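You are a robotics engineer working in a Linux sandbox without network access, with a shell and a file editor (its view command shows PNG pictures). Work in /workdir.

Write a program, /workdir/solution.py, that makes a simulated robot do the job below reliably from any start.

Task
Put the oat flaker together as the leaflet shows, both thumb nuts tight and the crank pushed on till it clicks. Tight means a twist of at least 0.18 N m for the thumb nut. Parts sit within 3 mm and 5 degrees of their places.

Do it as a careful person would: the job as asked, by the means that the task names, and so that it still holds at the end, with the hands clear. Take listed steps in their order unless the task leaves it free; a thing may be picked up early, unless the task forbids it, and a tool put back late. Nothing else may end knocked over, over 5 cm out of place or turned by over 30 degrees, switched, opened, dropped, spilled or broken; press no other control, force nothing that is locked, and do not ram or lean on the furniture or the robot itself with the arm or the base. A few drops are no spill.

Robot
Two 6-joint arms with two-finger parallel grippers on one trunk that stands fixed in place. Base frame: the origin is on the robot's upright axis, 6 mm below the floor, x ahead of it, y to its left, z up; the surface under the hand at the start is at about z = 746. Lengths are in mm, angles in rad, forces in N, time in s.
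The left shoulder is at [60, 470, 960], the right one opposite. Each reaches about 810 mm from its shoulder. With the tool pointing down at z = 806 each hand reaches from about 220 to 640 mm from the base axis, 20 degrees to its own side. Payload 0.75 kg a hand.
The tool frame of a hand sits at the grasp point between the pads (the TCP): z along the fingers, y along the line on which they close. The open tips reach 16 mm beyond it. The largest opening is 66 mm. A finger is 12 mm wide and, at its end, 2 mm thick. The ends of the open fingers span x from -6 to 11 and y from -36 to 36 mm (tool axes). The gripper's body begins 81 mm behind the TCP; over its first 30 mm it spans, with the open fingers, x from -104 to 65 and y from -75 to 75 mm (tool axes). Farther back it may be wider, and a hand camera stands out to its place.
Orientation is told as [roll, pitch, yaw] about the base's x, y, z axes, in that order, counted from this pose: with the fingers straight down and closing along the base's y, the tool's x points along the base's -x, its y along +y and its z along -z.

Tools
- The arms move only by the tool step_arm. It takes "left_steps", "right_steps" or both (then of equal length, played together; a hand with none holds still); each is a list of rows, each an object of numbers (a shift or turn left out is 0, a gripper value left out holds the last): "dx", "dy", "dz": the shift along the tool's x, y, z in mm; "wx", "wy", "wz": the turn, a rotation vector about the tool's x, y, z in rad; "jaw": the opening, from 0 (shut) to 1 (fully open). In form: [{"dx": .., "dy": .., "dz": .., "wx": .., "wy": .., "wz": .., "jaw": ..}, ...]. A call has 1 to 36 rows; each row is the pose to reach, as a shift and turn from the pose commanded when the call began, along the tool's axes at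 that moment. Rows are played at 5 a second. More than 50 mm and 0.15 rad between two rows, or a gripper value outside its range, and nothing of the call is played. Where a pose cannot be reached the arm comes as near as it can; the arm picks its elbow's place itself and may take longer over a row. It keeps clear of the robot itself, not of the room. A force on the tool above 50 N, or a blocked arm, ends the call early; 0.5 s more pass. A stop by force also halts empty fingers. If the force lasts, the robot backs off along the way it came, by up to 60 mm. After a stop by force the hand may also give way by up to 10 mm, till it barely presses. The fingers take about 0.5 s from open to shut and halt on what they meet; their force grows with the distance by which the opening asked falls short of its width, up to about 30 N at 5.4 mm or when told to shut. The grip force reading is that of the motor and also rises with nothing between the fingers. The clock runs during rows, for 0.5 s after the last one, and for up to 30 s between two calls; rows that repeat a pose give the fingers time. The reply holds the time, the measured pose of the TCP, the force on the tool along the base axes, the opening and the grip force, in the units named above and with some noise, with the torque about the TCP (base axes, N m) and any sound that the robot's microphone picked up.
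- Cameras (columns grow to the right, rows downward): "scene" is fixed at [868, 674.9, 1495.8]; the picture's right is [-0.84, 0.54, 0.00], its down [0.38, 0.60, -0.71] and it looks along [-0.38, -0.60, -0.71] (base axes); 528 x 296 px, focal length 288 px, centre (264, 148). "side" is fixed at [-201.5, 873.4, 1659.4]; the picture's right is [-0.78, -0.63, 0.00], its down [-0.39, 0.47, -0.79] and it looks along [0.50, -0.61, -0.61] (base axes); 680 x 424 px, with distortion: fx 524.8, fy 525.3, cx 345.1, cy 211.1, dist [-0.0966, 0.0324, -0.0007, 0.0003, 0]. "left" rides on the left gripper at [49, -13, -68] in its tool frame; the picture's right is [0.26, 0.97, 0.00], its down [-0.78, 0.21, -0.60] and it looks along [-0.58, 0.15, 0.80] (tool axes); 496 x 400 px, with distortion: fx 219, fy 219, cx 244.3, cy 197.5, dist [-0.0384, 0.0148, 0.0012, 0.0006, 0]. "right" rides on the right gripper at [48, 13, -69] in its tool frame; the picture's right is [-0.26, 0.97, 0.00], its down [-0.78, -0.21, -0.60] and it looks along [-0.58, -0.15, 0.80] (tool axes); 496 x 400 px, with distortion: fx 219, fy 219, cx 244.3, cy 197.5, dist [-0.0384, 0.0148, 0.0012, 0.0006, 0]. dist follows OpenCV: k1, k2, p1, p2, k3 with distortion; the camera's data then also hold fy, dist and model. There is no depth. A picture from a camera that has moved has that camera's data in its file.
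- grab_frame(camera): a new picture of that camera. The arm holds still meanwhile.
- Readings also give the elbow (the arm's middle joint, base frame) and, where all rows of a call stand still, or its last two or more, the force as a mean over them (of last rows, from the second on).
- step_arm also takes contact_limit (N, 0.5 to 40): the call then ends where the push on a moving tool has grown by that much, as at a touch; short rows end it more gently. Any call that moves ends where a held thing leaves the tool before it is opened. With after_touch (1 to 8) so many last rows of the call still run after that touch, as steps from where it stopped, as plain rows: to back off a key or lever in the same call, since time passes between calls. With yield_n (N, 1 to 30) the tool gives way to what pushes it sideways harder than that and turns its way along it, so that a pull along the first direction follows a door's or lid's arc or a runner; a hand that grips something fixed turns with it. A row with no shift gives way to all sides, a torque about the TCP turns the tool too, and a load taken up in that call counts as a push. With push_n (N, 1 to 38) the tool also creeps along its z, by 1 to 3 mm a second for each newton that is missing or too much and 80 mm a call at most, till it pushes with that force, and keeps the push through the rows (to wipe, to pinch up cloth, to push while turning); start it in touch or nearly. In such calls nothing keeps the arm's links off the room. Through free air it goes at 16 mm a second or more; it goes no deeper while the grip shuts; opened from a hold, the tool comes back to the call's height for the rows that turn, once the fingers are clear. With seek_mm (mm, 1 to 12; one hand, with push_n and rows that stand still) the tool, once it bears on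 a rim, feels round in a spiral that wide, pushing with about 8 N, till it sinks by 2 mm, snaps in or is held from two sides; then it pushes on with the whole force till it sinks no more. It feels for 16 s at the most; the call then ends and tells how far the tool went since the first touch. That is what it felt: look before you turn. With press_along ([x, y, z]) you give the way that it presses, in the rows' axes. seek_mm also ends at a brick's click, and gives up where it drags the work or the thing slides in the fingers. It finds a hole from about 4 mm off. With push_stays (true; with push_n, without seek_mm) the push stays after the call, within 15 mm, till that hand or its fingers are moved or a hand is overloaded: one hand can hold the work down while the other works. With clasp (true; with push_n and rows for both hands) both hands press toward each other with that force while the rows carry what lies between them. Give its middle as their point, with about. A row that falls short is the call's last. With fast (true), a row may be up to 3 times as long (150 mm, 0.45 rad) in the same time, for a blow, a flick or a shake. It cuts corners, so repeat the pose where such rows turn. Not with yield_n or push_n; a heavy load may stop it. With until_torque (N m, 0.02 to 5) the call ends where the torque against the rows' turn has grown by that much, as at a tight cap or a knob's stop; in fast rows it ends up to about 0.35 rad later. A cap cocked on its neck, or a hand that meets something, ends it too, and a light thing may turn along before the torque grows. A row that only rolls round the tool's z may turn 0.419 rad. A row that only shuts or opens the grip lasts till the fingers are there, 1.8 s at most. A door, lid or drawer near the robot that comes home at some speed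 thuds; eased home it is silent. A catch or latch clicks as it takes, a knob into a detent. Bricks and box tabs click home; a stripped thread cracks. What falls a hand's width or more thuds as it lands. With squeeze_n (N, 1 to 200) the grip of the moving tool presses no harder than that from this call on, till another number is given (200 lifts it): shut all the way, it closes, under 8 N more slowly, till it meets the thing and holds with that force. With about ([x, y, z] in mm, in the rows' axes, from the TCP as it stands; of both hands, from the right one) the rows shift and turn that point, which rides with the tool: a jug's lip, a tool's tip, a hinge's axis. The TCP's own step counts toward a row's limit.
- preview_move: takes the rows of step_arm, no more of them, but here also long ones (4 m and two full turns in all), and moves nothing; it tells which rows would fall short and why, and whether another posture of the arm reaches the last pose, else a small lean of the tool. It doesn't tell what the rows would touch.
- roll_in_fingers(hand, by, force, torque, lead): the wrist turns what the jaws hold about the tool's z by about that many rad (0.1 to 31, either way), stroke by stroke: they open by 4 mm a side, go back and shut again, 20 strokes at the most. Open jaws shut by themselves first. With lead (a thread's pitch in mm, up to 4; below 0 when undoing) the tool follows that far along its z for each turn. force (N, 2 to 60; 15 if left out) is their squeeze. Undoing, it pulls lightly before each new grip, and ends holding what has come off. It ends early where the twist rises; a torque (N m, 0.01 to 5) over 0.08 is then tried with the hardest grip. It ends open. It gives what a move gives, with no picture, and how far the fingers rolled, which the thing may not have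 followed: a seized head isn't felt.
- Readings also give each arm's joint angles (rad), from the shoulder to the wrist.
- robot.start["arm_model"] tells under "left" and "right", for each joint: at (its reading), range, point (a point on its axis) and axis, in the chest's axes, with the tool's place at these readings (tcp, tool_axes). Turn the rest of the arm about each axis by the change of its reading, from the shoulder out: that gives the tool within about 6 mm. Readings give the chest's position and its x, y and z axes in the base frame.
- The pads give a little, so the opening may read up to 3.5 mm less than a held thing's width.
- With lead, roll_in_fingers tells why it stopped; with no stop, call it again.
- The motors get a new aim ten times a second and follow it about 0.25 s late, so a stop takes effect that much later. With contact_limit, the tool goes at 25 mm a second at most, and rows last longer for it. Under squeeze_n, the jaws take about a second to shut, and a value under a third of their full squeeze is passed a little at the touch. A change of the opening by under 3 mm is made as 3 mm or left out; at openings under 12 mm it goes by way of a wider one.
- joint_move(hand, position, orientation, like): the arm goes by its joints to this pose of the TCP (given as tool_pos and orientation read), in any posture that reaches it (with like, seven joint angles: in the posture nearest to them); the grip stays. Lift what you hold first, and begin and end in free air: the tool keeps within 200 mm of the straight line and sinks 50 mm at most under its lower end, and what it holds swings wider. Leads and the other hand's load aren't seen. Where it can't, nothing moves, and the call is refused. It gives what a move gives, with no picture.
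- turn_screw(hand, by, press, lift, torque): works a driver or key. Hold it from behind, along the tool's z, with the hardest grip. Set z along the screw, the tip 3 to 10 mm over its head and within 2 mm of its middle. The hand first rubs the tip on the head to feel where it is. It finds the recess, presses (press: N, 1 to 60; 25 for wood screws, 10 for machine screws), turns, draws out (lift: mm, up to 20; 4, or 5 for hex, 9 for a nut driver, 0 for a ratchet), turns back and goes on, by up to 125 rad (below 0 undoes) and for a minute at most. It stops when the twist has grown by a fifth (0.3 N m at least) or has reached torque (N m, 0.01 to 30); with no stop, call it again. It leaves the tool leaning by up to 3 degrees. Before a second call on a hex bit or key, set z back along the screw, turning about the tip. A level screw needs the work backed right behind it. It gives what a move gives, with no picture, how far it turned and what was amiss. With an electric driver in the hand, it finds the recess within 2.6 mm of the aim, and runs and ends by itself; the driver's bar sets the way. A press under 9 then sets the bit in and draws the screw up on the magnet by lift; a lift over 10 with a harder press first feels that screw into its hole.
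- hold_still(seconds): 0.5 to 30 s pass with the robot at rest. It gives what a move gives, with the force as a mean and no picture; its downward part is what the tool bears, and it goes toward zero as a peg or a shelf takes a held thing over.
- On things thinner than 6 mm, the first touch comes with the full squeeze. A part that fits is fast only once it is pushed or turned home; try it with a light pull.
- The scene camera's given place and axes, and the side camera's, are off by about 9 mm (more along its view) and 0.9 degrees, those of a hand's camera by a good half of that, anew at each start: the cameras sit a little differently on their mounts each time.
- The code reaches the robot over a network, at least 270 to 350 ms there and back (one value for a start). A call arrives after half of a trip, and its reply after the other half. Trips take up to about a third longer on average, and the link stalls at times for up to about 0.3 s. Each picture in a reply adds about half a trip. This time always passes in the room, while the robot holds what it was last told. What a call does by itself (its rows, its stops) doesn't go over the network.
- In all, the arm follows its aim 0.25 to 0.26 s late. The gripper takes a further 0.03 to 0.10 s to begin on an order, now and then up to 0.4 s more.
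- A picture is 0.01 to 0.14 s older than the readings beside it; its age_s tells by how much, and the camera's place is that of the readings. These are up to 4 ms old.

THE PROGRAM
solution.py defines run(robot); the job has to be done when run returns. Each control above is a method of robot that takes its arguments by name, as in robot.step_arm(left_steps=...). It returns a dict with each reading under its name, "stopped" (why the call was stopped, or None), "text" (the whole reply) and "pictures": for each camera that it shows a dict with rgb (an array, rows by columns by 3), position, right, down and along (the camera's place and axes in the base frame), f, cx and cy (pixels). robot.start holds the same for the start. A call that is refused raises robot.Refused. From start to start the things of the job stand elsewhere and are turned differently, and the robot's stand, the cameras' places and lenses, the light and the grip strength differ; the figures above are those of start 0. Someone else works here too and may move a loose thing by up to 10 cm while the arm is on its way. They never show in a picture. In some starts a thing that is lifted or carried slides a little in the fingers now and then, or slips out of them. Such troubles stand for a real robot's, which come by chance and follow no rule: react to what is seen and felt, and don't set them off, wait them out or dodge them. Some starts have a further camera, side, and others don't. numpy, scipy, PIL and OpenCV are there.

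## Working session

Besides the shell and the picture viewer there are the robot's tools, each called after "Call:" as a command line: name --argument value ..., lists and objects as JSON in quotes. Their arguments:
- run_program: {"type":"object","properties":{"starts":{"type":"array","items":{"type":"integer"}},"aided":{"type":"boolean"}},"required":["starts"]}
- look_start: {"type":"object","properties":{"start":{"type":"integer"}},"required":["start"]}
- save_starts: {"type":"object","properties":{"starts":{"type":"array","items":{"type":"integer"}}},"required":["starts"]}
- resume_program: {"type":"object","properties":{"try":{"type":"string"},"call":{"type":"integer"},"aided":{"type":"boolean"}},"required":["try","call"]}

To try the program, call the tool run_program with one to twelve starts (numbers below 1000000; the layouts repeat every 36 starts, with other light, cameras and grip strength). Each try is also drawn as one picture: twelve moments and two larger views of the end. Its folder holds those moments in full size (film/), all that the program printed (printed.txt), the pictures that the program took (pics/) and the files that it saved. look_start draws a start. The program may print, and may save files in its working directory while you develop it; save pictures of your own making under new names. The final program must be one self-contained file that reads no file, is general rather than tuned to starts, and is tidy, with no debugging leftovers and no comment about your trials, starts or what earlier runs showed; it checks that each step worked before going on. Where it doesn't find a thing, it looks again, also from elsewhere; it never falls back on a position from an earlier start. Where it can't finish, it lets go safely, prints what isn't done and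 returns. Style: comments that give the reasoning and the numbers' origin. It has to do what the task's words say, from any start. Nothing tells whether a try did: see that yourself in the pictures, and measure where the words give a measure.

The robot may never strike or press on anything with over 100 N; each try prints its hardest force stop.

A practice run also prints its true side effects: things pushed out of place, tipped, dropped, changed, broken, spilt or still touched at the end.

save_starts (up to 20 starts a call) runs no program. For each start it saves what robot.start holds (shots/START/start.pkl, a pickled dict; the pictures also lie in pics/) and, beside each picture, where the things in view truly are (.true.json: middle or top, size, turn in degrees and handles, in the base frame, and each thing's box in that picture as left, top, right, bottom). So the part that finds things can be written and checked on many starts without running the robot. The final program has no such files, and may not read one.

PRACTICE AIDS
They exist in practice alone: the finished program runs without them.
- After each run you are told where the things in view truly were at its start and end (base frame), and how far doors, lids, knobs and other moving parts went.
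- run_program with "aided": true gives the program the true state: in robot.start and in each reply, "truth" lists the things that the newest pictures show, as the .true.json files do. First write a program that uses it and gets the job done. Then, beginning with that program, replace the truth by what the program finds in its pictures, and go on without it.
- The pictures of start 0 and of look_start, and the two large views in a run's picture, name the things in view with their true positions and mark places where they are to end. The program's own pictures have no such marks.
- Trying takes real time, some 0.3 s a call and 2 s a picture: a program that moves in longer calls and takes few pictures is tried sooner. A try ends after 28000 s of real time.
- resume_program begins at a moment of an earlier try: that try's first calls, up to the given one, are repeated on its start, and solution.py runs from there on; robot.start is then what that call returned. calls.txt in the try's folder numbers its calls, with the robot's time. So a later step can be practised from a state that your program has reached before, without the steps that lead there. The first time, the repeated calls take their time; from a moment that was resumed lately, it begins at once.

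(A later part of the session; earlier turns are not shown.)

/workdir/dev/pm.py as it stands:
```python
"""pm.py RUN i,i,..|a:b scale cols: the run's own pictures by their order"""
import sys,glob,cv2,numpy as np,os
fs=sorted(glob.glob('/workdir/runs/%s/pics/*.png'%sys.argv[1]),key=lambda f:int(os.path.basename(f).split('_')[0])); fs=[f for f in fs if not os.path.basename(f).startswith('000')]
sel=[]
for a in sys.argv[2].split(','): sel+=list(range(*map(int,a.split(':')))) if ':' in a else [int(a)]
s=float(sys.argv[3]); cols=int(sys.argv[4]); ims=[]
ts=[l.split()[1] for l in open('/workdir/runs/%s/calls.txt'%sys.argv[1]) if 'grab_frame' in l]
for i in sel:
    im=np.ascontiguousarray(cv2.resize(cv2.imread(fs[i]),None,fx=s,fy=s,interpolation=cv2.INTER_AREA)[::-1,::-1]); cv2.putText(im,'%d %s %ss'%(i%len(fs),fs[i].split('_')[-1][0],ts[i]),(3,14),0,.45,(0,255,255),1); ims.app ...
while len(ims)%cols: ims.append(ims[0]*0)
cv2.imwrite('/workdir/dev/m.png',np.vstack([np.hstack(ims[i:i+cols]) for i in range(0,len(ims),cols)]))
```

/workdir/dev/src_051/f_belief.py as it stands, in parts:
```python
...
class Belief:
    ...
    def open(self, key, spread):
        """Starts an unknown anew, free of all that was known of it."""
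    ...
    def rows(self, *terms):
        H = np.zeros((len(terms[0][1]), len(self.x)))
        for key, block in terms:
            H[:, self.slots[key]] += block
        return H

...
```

Call:
run_program --starts '[1013,1014,1015,1016,1017,1018,1019,1020,1021,1022,1023,1024]'

```text
start 1013: the program ran to its end; ended at 2082 s after 794 calls; force stops 0; side effects: none; picture: runs/051_start1013/film.png
truly, at the start (base frame, mm): flaker side middle [576.0, 358.0, 805.0], turned -93.0 degrees; bearing block middle [549.0, 107.0, 753.0], turned 85.0 degrees; bearing clamp middle [473.0, 235.0, 756.0], turned -93.0 degrees; flaker side middle [574.0, 299.0, 805.0], turned -93.0 degrees; bearing block middle [578.0, 166.0, 758.0], turned -93.0 degrees; bearing clamp middle [292.0, 171.0, 751.0], turned -179.0 degrees; flake cup middle [420.0, 375.0, 774.0], turned -105.0 degrees; top plate middle [367.0, 220.0, 755.0], turned -93.0 degrees; flaker brush middle [455.0, 286.0, 805.0], turned -93.0 degrees; short roller middle [319.0, -277.0, 770.0], turned -179.0 degrees; long roller middle [393.0, -288.0, 770.0], turned -179.0 degrees; hopper middle [490.0, -229.0, 790.0], turned -82.0 degrees; hopper lid middle [491.0, -409.0, 767.0], turned -17.0 degrees; thumb nut middle [573.0, 239.0, 757.0], turned 134.0 degrees; thumb nut middle [301.0, 420.0, 752.0], turned -107.0 degrees; crank middle [350.0, -414.0, 759.0], turned 1.0 degrees
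truly, at the end (base frame, mm): flaker side middle [481.0, -96.0, 817.0], turned -94.0 degrees; bearing block middle [481.0, -97.0, 854.0], turned -95.0 degrees; bearing clamp middle [487.0, 14.0, 872.0], turned 86.0 degrees; flaker side middle [488.0, 13.0, 817.0], turned -94.0 degrees; bearing block middle [487.0, 13.0, 854.0], turned -94.0 degrees; bearing clamp middle [480.0, -97.0, 872.0], turned 86.0 degrees; flake cup middle [484.0, -41.0, 787.0], turned -1.0 degrees; top plate middle [484.0, -42.0, 887.0], turned 86.0 degrees; flaker brush middle [439.0, 44.0, 824.0], turned 14.0 degrees; short roller middle [501.0, -43.0, 859.0], turned -3.0 degrees; long roller middle [466.0, -54.0, 859.0], turned 177.0 degrees; hopper middle [483.0, -42.0, 921.0], turned -73.0 degrees; hopper lid middle [483.0, -41.0, 975.0], turned -111.0 degrees; thumb nut middle [480.0, -96.0, 902.0], turned 155.0 degrees; thumb nut middle [488.0, 13.0, 902.0], turned -129.0 degrees; crank middle [459.0, -147.0, 823.0], turned 175.0 degrees
Setback with the right side: the side has left the fingers
Setback with the right nut: the nut has left the fingers
The oat flaker is together

start 1014: the simulator could not run this start; take another

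start 1015: the program ran to its end; ended at 2066 s after 765 calls; force stops 0; side effects: none; picture: runs/051_start1015/film.png
truly, at the start (base frame, mm): flaker side middle [509.0, 395.0, 799.0], turned -87.0 degrees; bearing block middle [525.0, 268.0, 752.0], turned -87.0 degrees; bearing clamp middle [417.0, 263.0, 750.0], turned -87.0 degrees; flaker side middle [512.0, 336.0, 799.0], turned -87.0 degrees; bearing block middle [528.0, 204.0, 752.0], turned -87.0 degrees; bearing clamp middle [411.0, 190.0, 750.0], turned -121.0 degrees; flake cup middle [410.0, 372.0, 768.0], turned 16.0 degrees; top plate middle [313.0, 238.0, 749.0], turned -87.0 degrees; flaker brush middle [395.0, 313.0, 799.0], turned -87.0 degrees; short roller middle [342.0, -286.0, 764.0], turned -173.0 degrees; long roller middle [416.0, -288.0, 764.0], turned -173.0 degrees; hopper middle [538.0, -195.0, 785.0], turned 76.0 degrees; hopper lid middle [518.0, -370.0, 761.0], turned -178.0 degrees; thumb nut middle [503.0, 477.0, 746.0], turned -177.0 degrees; thumb nut middle [288.0, 387.0, 751.0], turned 179.0 degrees; crank middle [389.0, -418.0, 753.0], turned 7.0 degrees
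truly, at the end (base frame, mm): flaker side middle [483.0, -39.0, 812.0], turned 93.0 degrees; bearing block middle [476.0, 71.0, 848.0], turned -88.0 degrees; bearing clamp middle [482.0, -39.0, 866.0], turned 93.0 degrees; flaker side middle [477.0, 71.0, 812.0], turned -87.0 degrees; bearing block middle [483.0, -38.0, 848.0], turned -87.0 degrees; bearing clamp middle [477.0, 71.0, 866.0], turned 90.0 degrees; flake cup middle [480.0, 16.0, 781.0], turned 65.0 degrees; top plate middle [479.0, 16.0, 881.0], turned 94.0 degrees; flaker brush middle [423.0, 95.0, 818.0], turned 111.0 degrees; short roller middle [497.0, 18.0, 853.0], turned 3.0 degrees; long roller middle [463.0, 2.0, 853.0], turned -177.0 degrees; hopper middle [479.0, 17.0, 916.0], turned 52.0 degrees; hopper lid middle [479.0, 17.0, 970.0], turned -24.0 degrees; thumb nut middle [476.0, 71.0, 896.0], turned 56.0 degrees; thumb nut middle [482.0, -39.0, 896.0], turned -167.0 degrees; crank middle [472.0, -91.0, 818.0], turned 4.0 degrees
Setback with the right side: the side has left the fingers
Setback with the left clamp: things are not where they were
Setback with the plate: the plate has left the fingers
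The oat flaker is together

start 1016: the program ran to its end; ended at 2312 s after 876 calls; force stops 0; side effects: none; picture: runs/051_start1016/film.png
truly, at the start (base frame, mm): flaker side middle [508.0, 402.0, 805.0], turned -73.0 degrees; bearing block middle [509.0, 492.0, 755.0], turned 103.0 degrees; bearing clamp middle [536.0, 270.0, 758.0], turned -44.0 degrees; flaker side middle [525.0, 348.0, 805.0], turned -73.0 degrees; bearing block middle [570.0, 203.0, 760.0], turned -75.0 degrees; bearing clamp middle [473.0, 198.0, 758.0], turned -73.0 degrees; flake cup middle [406.0, 360.0, 775.0], turned -73.0 degrees; top plate middle [364.0, 209.0, 757.0], turned -73.0 degrees; flaker brush middle [422.0, 298.0, 805.0], turned -73.0 degrees; short roller middle [424.0, -270.0, 771.0], turned -169.0 degrees; long roller middle [496.0, -268.0, 771.0], turned -169.0 degrees; hopper middle [582.0, -171.0, 791.0], turned 62.0 degrees; hopper lid middle [648.0, -311.0, 768.0], turned -154.0 degrees; thumb nut middle [291.0, 322.0, 760.0], turned -70.0 degrees; thumb nut middle [310.0, 449.0, 754.0], turned -76.0 degrees; crank middle [477.0, -395.0, 761.0], turned 11.0 degrees
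truly, at the end (base frame, mm): flaker side middle [537.0, -29.0, 817.0], turned -81.0 degrees; bearing block middle [521.0, 75.0, 852.0], turned -81.0 degrees; bearing clamp middle [537.0, -30.0, 869.0], turned -82.0 degrees; flaker side middle [520.0, 75.0, 817.0], turned -81.0 degrees; bearing block middle [537.0, -29.0, 852.0], turned -82.0 degrees; bearing clamp middle [520.0, 75.0, 869.0], turned -82.0 degrees; flake cup middle [529.0, 22.0, 787.0], turned -178.0 degrees; top plate middle [528.0, 22.0, 883.0], turned 98.0 degrees; flaker brush middle [468.0, 94.0, 823.0], turned 23.0 degrees; short roller middle [545.0, 26.0, 857.0], turned 8.0 degrees; long roller middle [514.0, 7.0, 857.0], turned -172.0 degrees; hopper middle [528.0, 22.0, 917.0], turned 135.0 degrees; hopper lid middle [528.0, 22.0, 969.0], turned -174.0 degrees; thumb nut middle [521.0, 75.0, 899.0], turned -168.0 degrees; thumb nut middle [536.0, -30.0, 899.0], turned -79.0 degrees; crank middle [528.0, -82.0, 823.0], turned 11.0 degrees
Setback with the cup: things are not where they were
Setback with the cup: the cup has left the fingers
The oat flaker is together

start 1017: the program ran to its end; ended at 2024 s after 750 calls; force stops 0; side effects: none; picture: runs/051_start1017/film.png
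truly, at the start (base frame, mm): flaker side middle [531.0, 396.0, 804.0], turned -84.0 degrees; bearing block middle [622.0, 406.0, 753.0], turned -154.0 degrees; bearing clamp middle [275.0, 238.0, 752.0], turned -170.0 degrees; flaker side middle [537.0, 338.0, 804.0], turned -84.0 degrees; bearing block middle [442.0, 130.0, 753.0], turned -89.0 degrees; bearing clamp middle [558.0, 284.0, 756.0], turned -27.0 degrees; flake cup middle [419.0, 375.0, 774.0], turned -84.0 degrees; top plate middle [346.0, 231.0, 755.0], turned -84.0 degrees; flaker brush middle [423.0, 309.0, 805.0], turned -84.0 degrees; short roller middle [391.0, -317.0, 770.0], turned -173.0 degrees; long roller middle [465.0, -320.0, 770.0], turned -173.0 degrees; hopper middle [558.0, -234.0, 790.0], turned -71.0 degrees; hopper lid middle [610.0, -401.0, 767.0], turned -83.0 degrees; thumb nut middle [345.0, 441.0, 753.0], turned -28.0 degrees; thumb nut middle [451.0, 206.0, 757.0], turned -115.0 degrees; crank middle [436.0, -448.0, 759.0], turned 7.0 degrees
truly, at the end (base frame, mm): flaker side middle [499.0, -69.0, 817.0], turned -86.0 degrees; bearing block middle [492.0, 40.0, 853.0], turned -86.0 degrees; bearing clamp middle [499.0, -70.0, 871.0], turned 94.0 degrees; flaker side middle [492.0, 40.0, 817.0], turned -86.0 degrees; bearing block middle [499.0, -70.0, 853.0], turned 94.0 degrees; bearing clamp middle [492.0, 39.0, 871.0], turned 93.0 degrees; flake cup middle [497.0, -14.0, 787.0], turned -2.0 degrees; top plate middle [497.0, -15.0, 885.0], turned 93.0 degrees; flaker brush middle [441.0, 63.0, 823.0], turned 99.0 degrees; short roller middle [513.0, -14.0, 858.0], turned 4.0 degrees; long roller middle [479.0, -28.0, 858.0], turned -176.0 degrees; hopper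 middle [496.0, -15.0, 919.0], turned -53.0 degrees; hopper lid middle [496.0, -15.0, 973.0], turned -84.0 degrees; thumb nut middle [499.0, -69.0, 901.0], turned -79.0 degrees; thumb nut middle [493.0, 39.0, 901.0], turned -67.0 degrees; crank middle [486.0, -119.0, 823.0], turned 5.0 degrees
The oat flaker is together

start 1018: the program ran to its end; ended at 1778 s after 710 calls; force stops 0; side effects: fl nut0 on the floor; picture: runs/051_start1018/film.png
truly, at the start (base frame, mm): flaker side middle [480.0, 353.0, 792.0], turned -77.0 degrees; bearing block middle [517.0, 237.0, 748.0], turned -77.0 degrees; bearing clamp middle [417.0, 214.0, 746.0], turned -77.0 degrees; flaker side middle [493.0, 298.0, 792.0], turned -77.0 degrees; bearing block middle [535.0, 192.0, 748.0], turned -60.0 degrees; bearing clamp middle [431.0, 155.0, 746.0], turned -77.0 degrees; flake cup middle [328.0, 304.0, 763.0], turned -56.0 degrees; top plate middle [324.0, 173.0, 745.0], turned -77.0 degrees; flaker brush middle [388.0, 257.0, 793.0], turned -77.0 degrees; short roller middle [397.0, -229.0, 759.0], turned -164.0 degrees; long roller middle [468.0, -221.0, 759.0], turned -164.0 degrees; hopper middle [579.0, -154.0, 779.0], turned -74.0 degrees; hopper lid middle [641.0, -292.0, 756.0], turned 61.0 degrees; thumb nut middle [233.0, 207.0, 742.0], turned 146.0 degrees; thumb nut middle [229.0, 313.0, 744.0], turned -23.0 degrees; crank middle [460.0, -347.0, 749.0], turned 16.0 degrees
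truly, at the end (base frame, mm): flaker side middle [474.0, 60.0, 804.0], turned 103.0 degrees; bearing block middle [474.0, 60.0, 839.0], turned -76.0 degrees; bearing clamp middle [498.0, -41.0, 856.0], turned 104.0 degrees; flaker side middle [499.0, -41.0, 804.0], turned -76.0 degrees; bearing block middle [498.0, -41.0, 839.0], turned -76.0 degrees; bearing clamp middle [474.0, 61.0, 856.0], turned 103.0 degrees; flake cup middle [486.0, 10.0, 775.0], turned -86.0 degrees; top plate middle [487.0, 10.0, 870.0], turned 104.0 degrees; flaker brush middle [387.0, 257.0, 793.0], turned -77.0 degrees; short roller middle [502.0, 13.0, 843.0], turned 14.0 degrees; long roller middle [473.0, -6.0, 843.0], turned 14.0 degrees; hopper middle [579.0, -154.0, 779.0], turned -74.0 degrees; hopper lid middle [642.0, -292.0, 756.0], turned 61.0 degrees; thumb nut middle [-1675.0, 1073.0, 2.0], turned -170.0 degrees; thumb nut middle [474.0, 60.0, 885.0], turned 124.0 degrees; crank middle [460.0, -347.0, 749.0], turned 16.0 degrees
Setback with the right nut: the nut has left the fingers
Setback with the right nut: no grip takes a nut to its place
Setback with the right nut: no grip takes a nut to its place
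Setback with the right nut: no grip takes a nut to its place
Setback with the right nut: no grip takes a nut to its place
Setback with the right nut: no grip takes a nut to its place
Setback with the right nut: no grip takes a nut to its place
Setback with the right nut: no grip takes a nut to its place
Setback with the right nut: no grip takes a nut to its place
Not fitted: right nut, hopper, lid, crank, brush

start 1019: the program ran to its end; ended at 1946 s after 744 calls; force stops 1, the hardest at 56 N; side effects: none; picture: runs/051_start1019/film.png
truly, at the start (base frame, mm): flaker side middle [487.0, 441.0, 808.0], turned -81.0 degrees; bearing block middle [516.0, 321.0, 763.0], turned -81.0 degrees; bearing clamp middle [441.0, 311.0, 762.0], turned -157.0 degrees; flaker side middle [496.0, 385.0, 808.0], turned -81.0 degrees; bearing block middle [321.0, 159.0, 759.0], turned 114.0 degrees; bearing clamp middle [394.0, 233.0, 762.0], turned 46.0 degrees; flake cup middle [379.0, 414.0, 779.0], turned -81.0 degrees; top plate middle [316.0, 269.0, 761.0], turned -81.0 degrees; flaker brush middle [387.0, 350.0, 809.0], turned -81.0 degrees; short roller middle [394.0, -251.0, 775.0], turned -173.0 degrees; long roller middle [466.0, -253.0, 775.0], turned -173.0 degrees; hopper middle [588.0, -202.0, 795.0], turned -83.0 degrees; hopper lid middle [573.0, -353.0, 772.0], turned -179.0 degrees; thumb nut middle [221.0, 408.0, 758.0], turned 177.0 degrees; thumb nut middle [265.0, 470.0, 758.0], turned -84.0 degrees; crank middle [439.0, -379.0, 764.0], turned 7.0 degrees
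truly, at the end (base frame, mm): flaker side middle [489.0, -19.0, 821.0], turned 99.0 degrees; bearing block middle [474.0, 86.0, 856.0], turned -82.0 degrees; bearing clamp middle [489.0, -20.0, 873.0], turned 98.0 degrees; flaker side middle [473.0, 86.0, 821.0], turned 99.0 degrees; bearing block middle [489.0, -19.0, 856.0], turned 100.0 degrees; bearing clamp middle [473.0, 86.0, 873.0], turned -82.0 degrees; flake cup middle [481.0, 34.0, 791.0], turned -12.0 degrees; top plate middle [481.0, 34.0, 887.0], turned 98.0 degrees; flaker brush middle [421.0, 105.0, 827.0], turned -10.0 degrees; short roller middle [498.0, 38.0, 860.0], turned 8.0 degrees; long roller middle [467.0, 19.0, 860.0], turned -172.0 degrees; hopper middle [481.0, 33.0, 921.0], turned -101.0 degrees; hopper lid middle [481.0, 34.0, 973.0], turned -47.0 degrees; thumb nut middle [489.0, -19.0, 902.0], turned -102.0 degrees; thumb nut middle [473.0, 86.0, 902.0], turned 147.0 degrees; crank middle [483.0, -70.0, 826.0], turned 9.0 degrees
Setback with the left nut: the left arm stopped: stopped in row 1 (left hand): the force on the tool passed its limit at 56 N (the readings are from after the stop); the commanded pose is now the measured one
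Setback with the left nut: the fingers closed to 28 mm on the nut
The oat flaker is together

start 1020: the program ran to its end; ended at 1950 s after 721 calls; force stops 0; side effects: none; picture: runs/051_start1020/film.png
truly, at the start (base frame, mm): flaker side middle [500.0, 463.0, 808.0], turned -81.0 degrees; bearing block middle [540.0, 329.0, 763.0], turned 128.0 degrees; bearing clamp middle [425.0, 325.0, 761.0], turned -81.0 degrees; flaker side middle [509.0, 406.0, 808.0], turned -81.0 degrees; bearing block middle [539.0, 280.0, 763.0], turned -81.0 degrees; bearing clamp middle [435.0, 263.0, 761.0], turned -81.0 degrees; flake cup middle [391.0, 436.0, 778.0], turned -81.0 degrees; top plate middle [327.0, 290.0, 760.0], turned -81.0 degrees; flaker brush middle [398.0, 371.0, 809.0], turned -81.0 degrees; short roller middle [386.0, -245.0, 774.0], turned -170.0 degrees; long roller middle [459.0, -244.0, 774.0], turned -170.0 degrees; hopper middle [599.0, -150.0, 794.0], turned 93.0 degrees; hopper lid middle [590.0, -329.0, 771.0], turned 30.0 degrees; thumb nut middle [236.0, 401.0, 757.0], turned 11.0 degrees; thumb nut middle [341.0, 502.0, 757.0], turned -174.0 degrees; crank middle [438.0, -372.0, 764.0], turned 10.0 degrees
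truly, at the end (base frame, mm): flaker side middle [499.0, 1.0, 821.0], turned -82.0 degrees; bearing block middle [483.0, 108.0, 856.0], turned -81.0 degrees; bearing clamp middle [499.0, 2.0, 874.0], turned 99.0 degrees; flaker side middle [483.0, 108.0, 821.0], turned 98.0 degrees; bearing block middle [499.0, 2.0, 856.0], turned -82.0 degrees; bearing clamp middle [483.0, 108.0, 874.0], turned 98.0 degrees; flake cup middle [491.0, 54.0, 791.0], turned -27.0 degrees; top plate middle [490.0, 55.0, 888.0], turned 98.0 degrees; flaker brush middle [430.0, 127.0, 827.0], turned 2.0 degrees; short roller middle [508.0, 56.0, 861.0], turned 9.0 degrees; long roller middle [476.0, 39.0, 861.0], turned -171.0 degrees; hopper middle [491.0, 55.0, 922.0], turned 79.0 degrees; hopper lid middle [491.0, 55.0, 975.0], turned 143.0 degrees; thumb nut middle [498.0, 2.0, 903.0], turned -44.0 degrees; thumb nut middle [483.0, 108.0, 903.0], turned -173.0 degrees; crank middle [490.0, -50.0, 826.0], turned 15.0 degrees
The oat flaker is together

start 1021: the program ran to its end; ended at 2157 s after 799 calls; force stops 0; side effects: none; picture: runs/051_start1021/film.png
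truly, at the start (base frame, mm): flaker side middle [556.0, 360.0, 793.0], turned -93.0 degrees; bearing block middle [558.0, 230.0, 746.0], turned -93.0 degrees; bearing clamp middle [437.0, 223.0, 744.0], turned 115.0 degrees; flaker side middle [552.0, 300.0, 793.0], turned -93.0 degrees; bearing block middle [573.0, 169.0, 746.0], turned 80.0 degrees; bearing clamp middle [279.0, 117.0, 739.0], turned 93.0 degrees; flake cup middle [439.0, 356.0, 762.0], turned -93.0 degrees; top plate middle [343.0, 223.0, 743.0], turned -93.0 degrees; flaker brush middle [433.0, 289.0, 794.0], turned -93.0 degrees; short roller middle [289.0, -338.0, 758.0], turned 176.0 degrees; long roller middle [362.0, -355.0, 758.0], turned 176.0 degrees; hopper middle [476.0, -282.0, 779.0], turned -48.0 degrees; hopper lid middle [485.0, -434.0, 755.0], turned -63.0 degrees; thumb nut middle [476.0, 417.0, 740.0], turned 119.0 degrees; thumb nut middle [637.0, 401.0, 742.0], turned 170.0 degrees; crank middle [310.0, -479.0, 747.0], turned -4.0 degrees
truly, at the end (base frame, mm): flaker side middle [455.0, -95.0, 806.0], turned -94.0 degrees; bearing block middle [455.0, -95.0, 843.0], turned 86.0 degrees; bearing clamp middle [455.0, -97.0, 861.0], turned -94.0 degrees; flaker side middle [462.0, 15.0, 806.0], turned -93.0 degrees; bearing block middle [462.0, 16.0, 843.0], turned 86.0 degrees; bearing clamp middle [462.0, 14.0, 861.0], turned -93.0 degrees; flake cup middle [458.0, -39.0, 775.0], turned -22.0 degrees; top plate middle [459.0, -41.0, 876.0], turned 86.0 degrees; flaker brush middle [412.0, 46.0, 812.0], turned 7.0 degrees; short roller middle [476.0, -42.0, 847.0], turned -4.0 degrees; long roller middle [440.0, -53.0, 847.0], turned 176.0 degrees; hopper middle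 [459.0, -41.0, 911.0], turned -8.0 degrees; hopper lid middle [459.0, -40.0, 965.0], turned -157.0 degrees; thumb nut middle [455.0, -96.0, 891.0], turned -139.0 degrees; thumb nut middle [462.0, 15.0, 891.0], turned 45.0 degrees; crank middle [431.0, -147.0, 812.0], turned 176.0 degrees
Setback with the left block: things are not where they were
Setback with the left nut: the nut has left the fingers
The oat flaker is together

start 1022: the program ran to its end; ended at 2044 s after 765 calls; force stops 0; side effects: none; picture: runs/051_start1022/film.png
truly, at the start (base frame, mm): flaker side middle [447.0, 263.0, 789.0], turned -92.0 degrees; bearing block middle [449.0, 136.0, 745.0], turned 156.0 degrees; bearing clamp middle [383.0, 136.0, 743.0], turned 133.0 degrees; flaker side middle [445.0, 207.0, 789.0], turned -92.0 degrees; bearing block middle [450.0, 82.0, 745.0], turned -92.0 degrees; bearing clamp middle [348.0, 86.0, 743.0], turned -92.0 degrees; flake cup middle [338.0, 257.0, 759.0], turned -92.0 degrees; top plate middle [250.0, 131.0, 742.0], turned -92.0 degrees; flaker brush middle [333.0, 195.0, 789.0], turned -92.0 degrees; short roller middle [271.0, -390.0, 756.0], turned 180.0 degrees; long roller middle [340.0, -402.0, 756.0], turned 180.0 degrees; hopper middle [465.0, -369.0, 775.0], turned -90.0 degrees; hopper lid middle [461.0, -514.0, 753.0], turned -136.0 degrees; thumb nut middle [316.0, 345.0, 739.0], turned -138.0 degrees; thumb nut middle [569.0, 267.0, 739.0], turned -72.0 degrees; crank middle [298.0, -520.0, 746.0], turned 0.0 degrees
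truly, at the end (base frame, mm): flaker side middle [398.0, -69.0, 801.0], turned -95.0 degrees; bearing block middle [398.0, -69.0, 835.0], turned -95.0 degrees; bearing clamp middle [388.0, -173.0, 852.0], turned 85.0 degrees; flaker side middle [389.0, -173.0, 801.0], turned 85.0 degrees; bearing block middle [389.0, -173.0, 835.0], turned -95.0 degrees; bearing clamp middle [398.0, -69.0, 852.0], turned -94.0 degrees; flake cup middle [394.0, -122.0, 772.0], turned -100.0 degrees; top plate middle [394.0, -121.0, 866.0], turned -95.0 degrees; flaker brush middle [353.0, -40.0, 807.0], turned 39.0 degrees; short roller middle [409.0, -123.0, 839.0], turned -5.0 degrees; long roller middle [376.0, -132.0, 839.0], turned 175.0 degrees; hopper middle [394.0, -121.0, 899.0], turned 162.0 degrees; hopper lid middle [395.0, -121.0, 949.0], turned -21.0 degrees; thumb nut middle [398.0, -70.0, 880.0], turned -33.0 degrees; thumb nut middle [389.0, -173.0, 880.0], turned 140.0 degrees; crank middle [371.0, -219.0, 806.0], turned -4.0 degrees
Setback with the left clamp: things are not where they were
Setback with the plate: the left arm can't go straight there
Setback with the right nut: the fingers have lost the right nut
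The oat flaker is together

start 1023: the program ran to its end; ended at 2096 s after 779 calls; force stops 0; side effects: none; picture: runs/051_start1023/film.png
truly, at the start (base frame, mm): flaker side middle [568.0, 335.0, 807.0], turned -93.0 degrees; bearing block middle [567.0, 215.0, 763.0], turned 41.0 degrees; bearing clamp middle [469.0, 220.0, 761.0], turned -93.0 degrees; flaker side middle [565.0, 279.0, 807.0], turned -93.0 degrees; bearing block middle [567.0, 154.0, 763.0], turned -93.0 degrees; bearing clamp middle [367.0, 355.0, 761.0], turned 78.0 degrees; flake cup middle [459.0, 332.0, 778.0], turned -93.0 degrees; top plate middle [369.0, 207.0, 760.0], turned -93.0 degrees; flaker brush middle [453.0, 269.0, 807.0], turned -93.0 degrees; short roller middle [315.0, -292.0, 774.0], turned 173.0 degrees; long roller middle [382.0, -312.0, 774.0], turned 173.0 degrees; hopper middle [479.0, -259.0, 793.0], turned -118.0 degrees; hopper lid middle [499.0, -420.0, 771.0], turned -97.0 degrees; thumb nut middle [635.0, 386.0, 757.0], turned 171.0 degrees; thumb nut middle [295.0, 214.0, 757.0], turned -13.0 degrees; crank middle [327.0, -424.0, 764.0], turned -7.0 degrees
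truly, at the end (base frame, mm): flaker side middle [480.0, -6.0, 819.0], turned -93.0 degrees; bearing block middle [475.0, -110.0, 853.0], turned -93.0 degrees; bearing clamp middle [479.0, -6.0, 870.0], turned 89.0 degrees; flaker side middle [474.0, -110.0, 819.0], turned 87.0 degrees; bearing block middle [480.0, -6.0, 853.0], turned -92.0 degrees; bearing clamp middle [474.0, -110.0, 870.0], turned -93.0 degrees; flake cup middle [477.0, -57.0, 790.0], turned -39.0 degrees; top plate middle [477.0, -58.0, 884.0], turned 87.0 degrees; flaker brush middle [434.0, 23.0, 825.0], turned 9.0 degrees; short roller middle [494.0, -56.0, 858.0], turned -3.0 degrees; long roller middle [460.0, -70.0, 858.0], turned 177.0 degrees; hopper middle [477.0, -58.0, 917.0], turned -118.0 degrees; hopper lid middle [477.0, -58.0, 968.0], turned 80.0 degrees; thumb nut middle [474.0, -109.0, 899.0], turned 172.0 degrees; thumb nut middle [480.0, -6.0, 899.0], turned -60.0 degrees; crank middle [459.0, -158.0, 824.0], turned -3.0 degrees
Setback with the left clamp: things are not where they were
The oat flaker is together

start 1024: the program ran to its end; ended at 2301 s after 862 calls; force stops 0; side effects: none; picture: runs/051_start1024/film.png
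truly, at the start (base frame, mm): flaker side middle [589.0, 329.0, 806.0], turned -90.0 degrees; bearing block middle [598.0, 209.0, 762.0], turned -90.0 degrees; bearing clamp middle [496.0, 210.0, 760.0], turned -90.0 degrees; flaker side middle [589.0, 274.0, 806.0], turned -90.0 degrees; bearing block middle [597.0, 149.0, 762.0], turned -90.0 degrees; bearing clamp middle [496.0, 150.0, 760.0], turned -90.0 degrees; flake cup middle [481.0, 321.0, 777.0], turned -90.0 degrees; top plate middle [386.0, 200.0, 759.0], turned 89.0 degrees; flaker brush middle [478.0, 258.0, 807.0], turned -90.0 degrees; short roller middle [383.0, -301.0, 773.0], turned -180.0 degrees; long roller middle [452.0, -312.0, 773.0], turned -180.0 degrees; hopper middle [536.0, -293.0, 793.0], turned 99.0 degrees; hopper lid middle [559.0, -425.0, 771.0], turned -117.0 degrees; thumb nut middle [422.0, 297.0, 761.0], turned 4.0 degrees; thumb nut middle [319.0, 192.0, 757.0], turned -155.0 degrees; crank middle [411.0, -430.0, 763.0], turned 0.0 degrees
truly, at the end (base frame, mm): flaker side middle [506.0, -16.0, 818.0], turned -88.0 degrees; bearing block middle [509.0, -120.0, 853.0], turned 92.0 degrees; bearing clamp middle [509.0, -119.0, 869.0], turned -88.0 degrees; flaker side middle [509.0, -119.0, 818.0], turned 92.0 degrees; bearing block middle [506.0, -16.0, 853.0], turned -88.0 degrees; bearing clamp middle [505.0, -16.0, 869.0], turned -89.0 degrees; flake cup middle [508.0, -69.0, 789.0], turned -28.0 degrees; top plate middle [508.0, -68.0, 883.0], turned -88.0 degrees; flaker brush middle [457.0, 8.0, 824.0], turned 3.0 degrees; short roller middle [524.0, -68.0, 857.0], turned 2.0 degrees; long roller middle [492.0, -80.0, 857.0], turned -178.0 degrees; hopper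 middle [508.0, -68.0, 916.0], turned 177.0 degrees; hopper lid middle [508.0, -67.0, 967.0], turned 153.0 degrees; thumb nut middle [506.0, -16.0, 898.0], turned 15.0 degrees; thumb nut middle [509.0, -119.0, 898.0], turned -127.0 degrees; crank middle [497.0, -168.0, 824.0], turned 2.0 degrees
Setback with the left side: the fingers closed to 7 mm on the side
The oat flaker is together
```

```bash
cd /workdir; grep -nE "left the tool|thud|stopped" runs/051_start1018/calls.txt | cut -c1-220 | head; grep -nE "stopped" runs/051_start1019/calls.txt | cut -c1-220 | head -3; sed -n '500,503p' runs/051_start1018/calls.txt | cut -c1-200; ls runs/051_start1018/film
```

```text
500 1345.4 s step_arm
501 1345.8 s grab_frame
502 1348.8 s step_arm
503 1349.2 s grab_frame
00_0s.png
01_40s.png
02_132s.png
03_194s.png
04_282s.png
05_435s.png
06_603s.png
07_934s.png
08_1103s.png
09_1297s.png
10_1600s.png
11_1778s.png
```

View /workdir/runs/051_start1018/film.png

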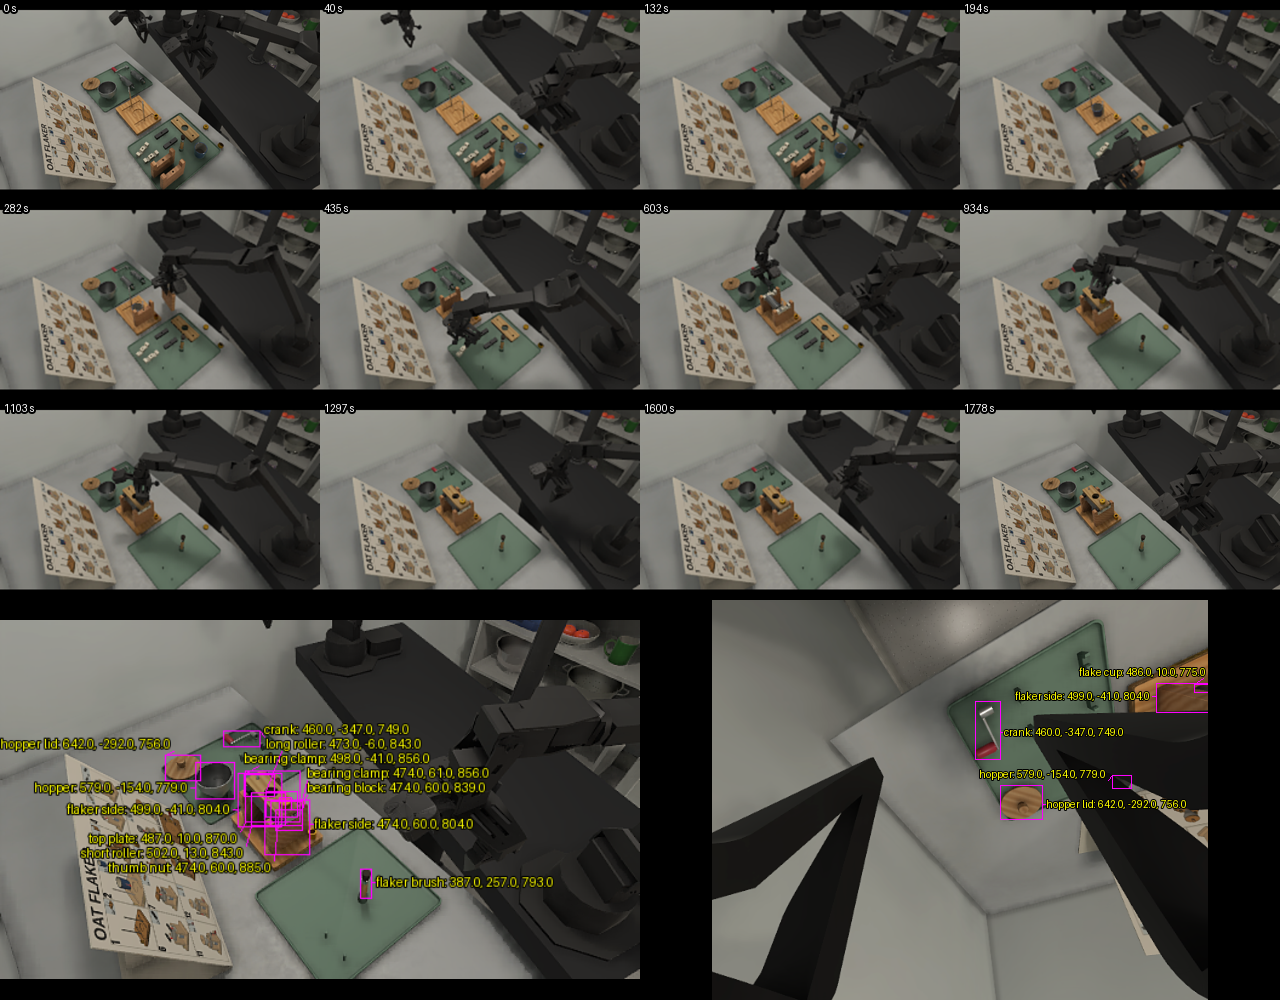

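```bash
cd /workdir && awk '$4=="grab_frame"{i++} $2>1235 && $2<1300 {printf "%s:%s:%s%s ", $1,$2,substr($4,1,4),($4=="grab_frame"?"#"i-1:"")}' runs/051_start1018/calls.txt; a=$(awk '$4=="grab_frame"{i++; if($2>1235){print i-1; exit}}' runs/051_start1018/calls.txt); python dev/pm.py 051_start1018 $((a-2)):$((a+10)) .7 4
```

```text
445:1236.5:step 446:1237.0:grab#116 447:1238.5:step 448:1240.9:step 449:1244.5:step 450:1244.8:grab#117 451:1246.5:step 452:1248.8:step 453:1251.2:step 454:1251.6:grab#118 455:1253.3:step 456:1255.7:step 457:1258.0:step 458:1258.4:grab#119 459:1260.0:step 460:1263.4:step 461:1263.8:grab#120 462:1269.5:step 463:1269.8:grab#121 464:1273.0:step 465:1273.5:grab#122 466:1276.1:step 467:1277.8:step 468:1279.4:step 469:1281.1:step 470:1283.8:step 471:1284.2:grab#123 472:1287.0:step 473:1288.5:step 474:1291.8:step 475:1292.9:join 476:1296.5:step 477:1296.9:grab#124 
```

View /workdir/dev/m.png

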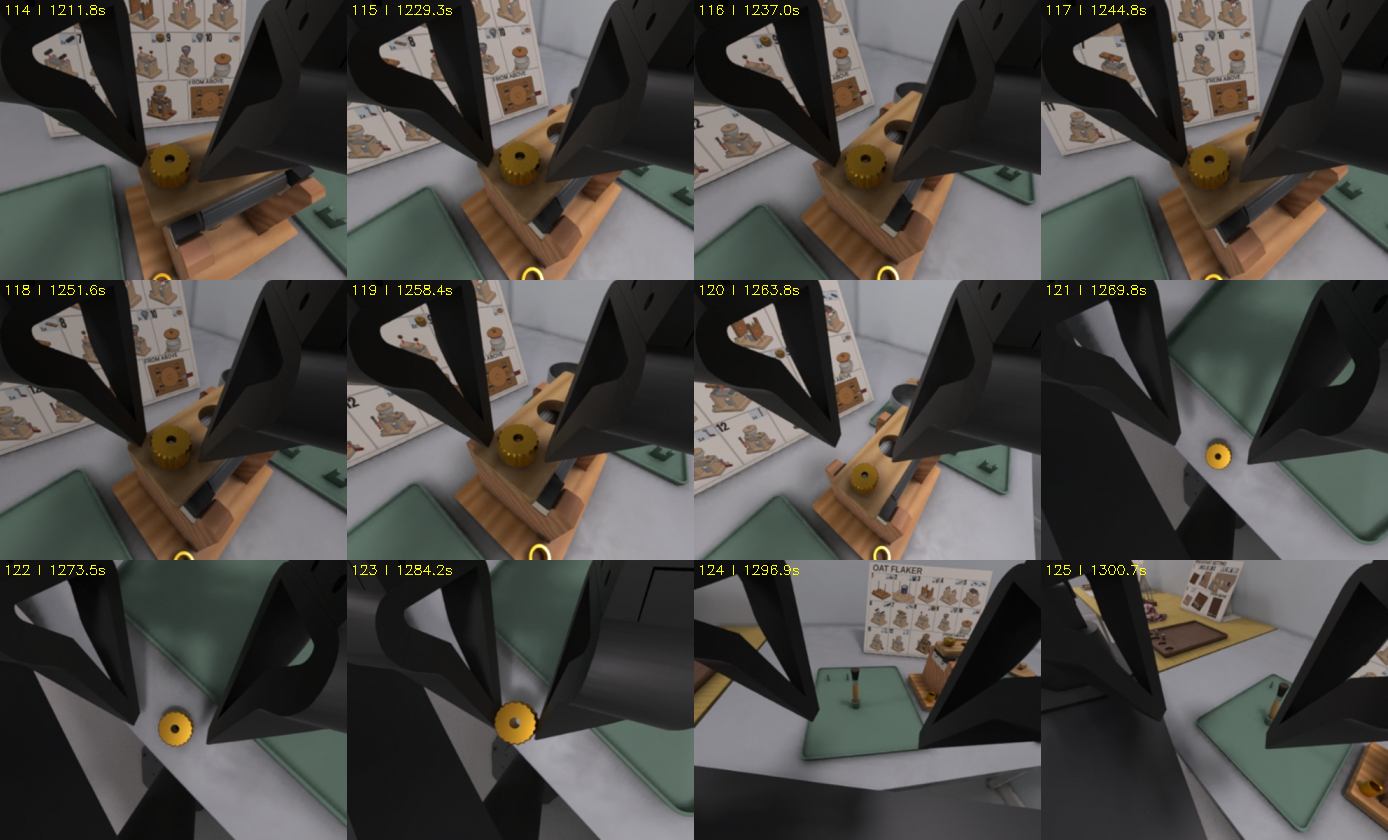

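```bash
cd /workdir && python - <<'E'
import glob,re,collections
T=collections.Counter(); L=collections.Counter(); rows=[]
for p in ('035','037','038','045','046'):
  for f in sorted(glob.glob('runs/%s_*/log.txt'%p)):
    last=None; k=0
    for l in open(f):
        m=re.search(r'TAKE ([a-z ]+) (left|right) (cost.*w [0-9.]+)',l)
        if m: T[m[1]]+=1; last=m[3]; k+=1
        m=re.search(r'TROUBLE the ([a-z ]+) has left',l)
        if m: L[m[1]]+=1; rows.append((f[5:-8],k,m[1],last))
print({k:(L[k],T[k]) for k in T})
print([r for r in rows if r[2]=='nut'])
print([(r[0][9:],r[1]) for r in rows])
E
grep -n "joint_move" runs/051_start1019/calls.txt | tr '\n' ' '
```

```text
{'cup': (3, 89), 'side': (2, 193), 'block': (0, 188), 'short roller': (0, 58), 'long roller': (0, 66), 'clamp': (3, 199), 'plate': (2, 67), 'nut': (1, 132), 'hopper': (1, 55), 'lid': (1, 54), 'crank': (3, 118), 'brush': (0, 48)}
[('045_start44', 14, 'nut', 'cost 0.2 tilt 22 w 23.6')]
[('4', 6), ('4', 16), ('5', 17), ('7', 18), ('18', 19), ('40', 14), ('40', 25), ('41', 11), ('44', 14), ('56', 4), ('56', 13), ('56', 14), ('58', 1), ('58', 2), ('66', 1), ('66', 17)]
1:1 1.3 s joint_move 2:2 3.0 s joint_move 359:359 870.1 s joint_move 379:379 917.5 s joint_move 
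```

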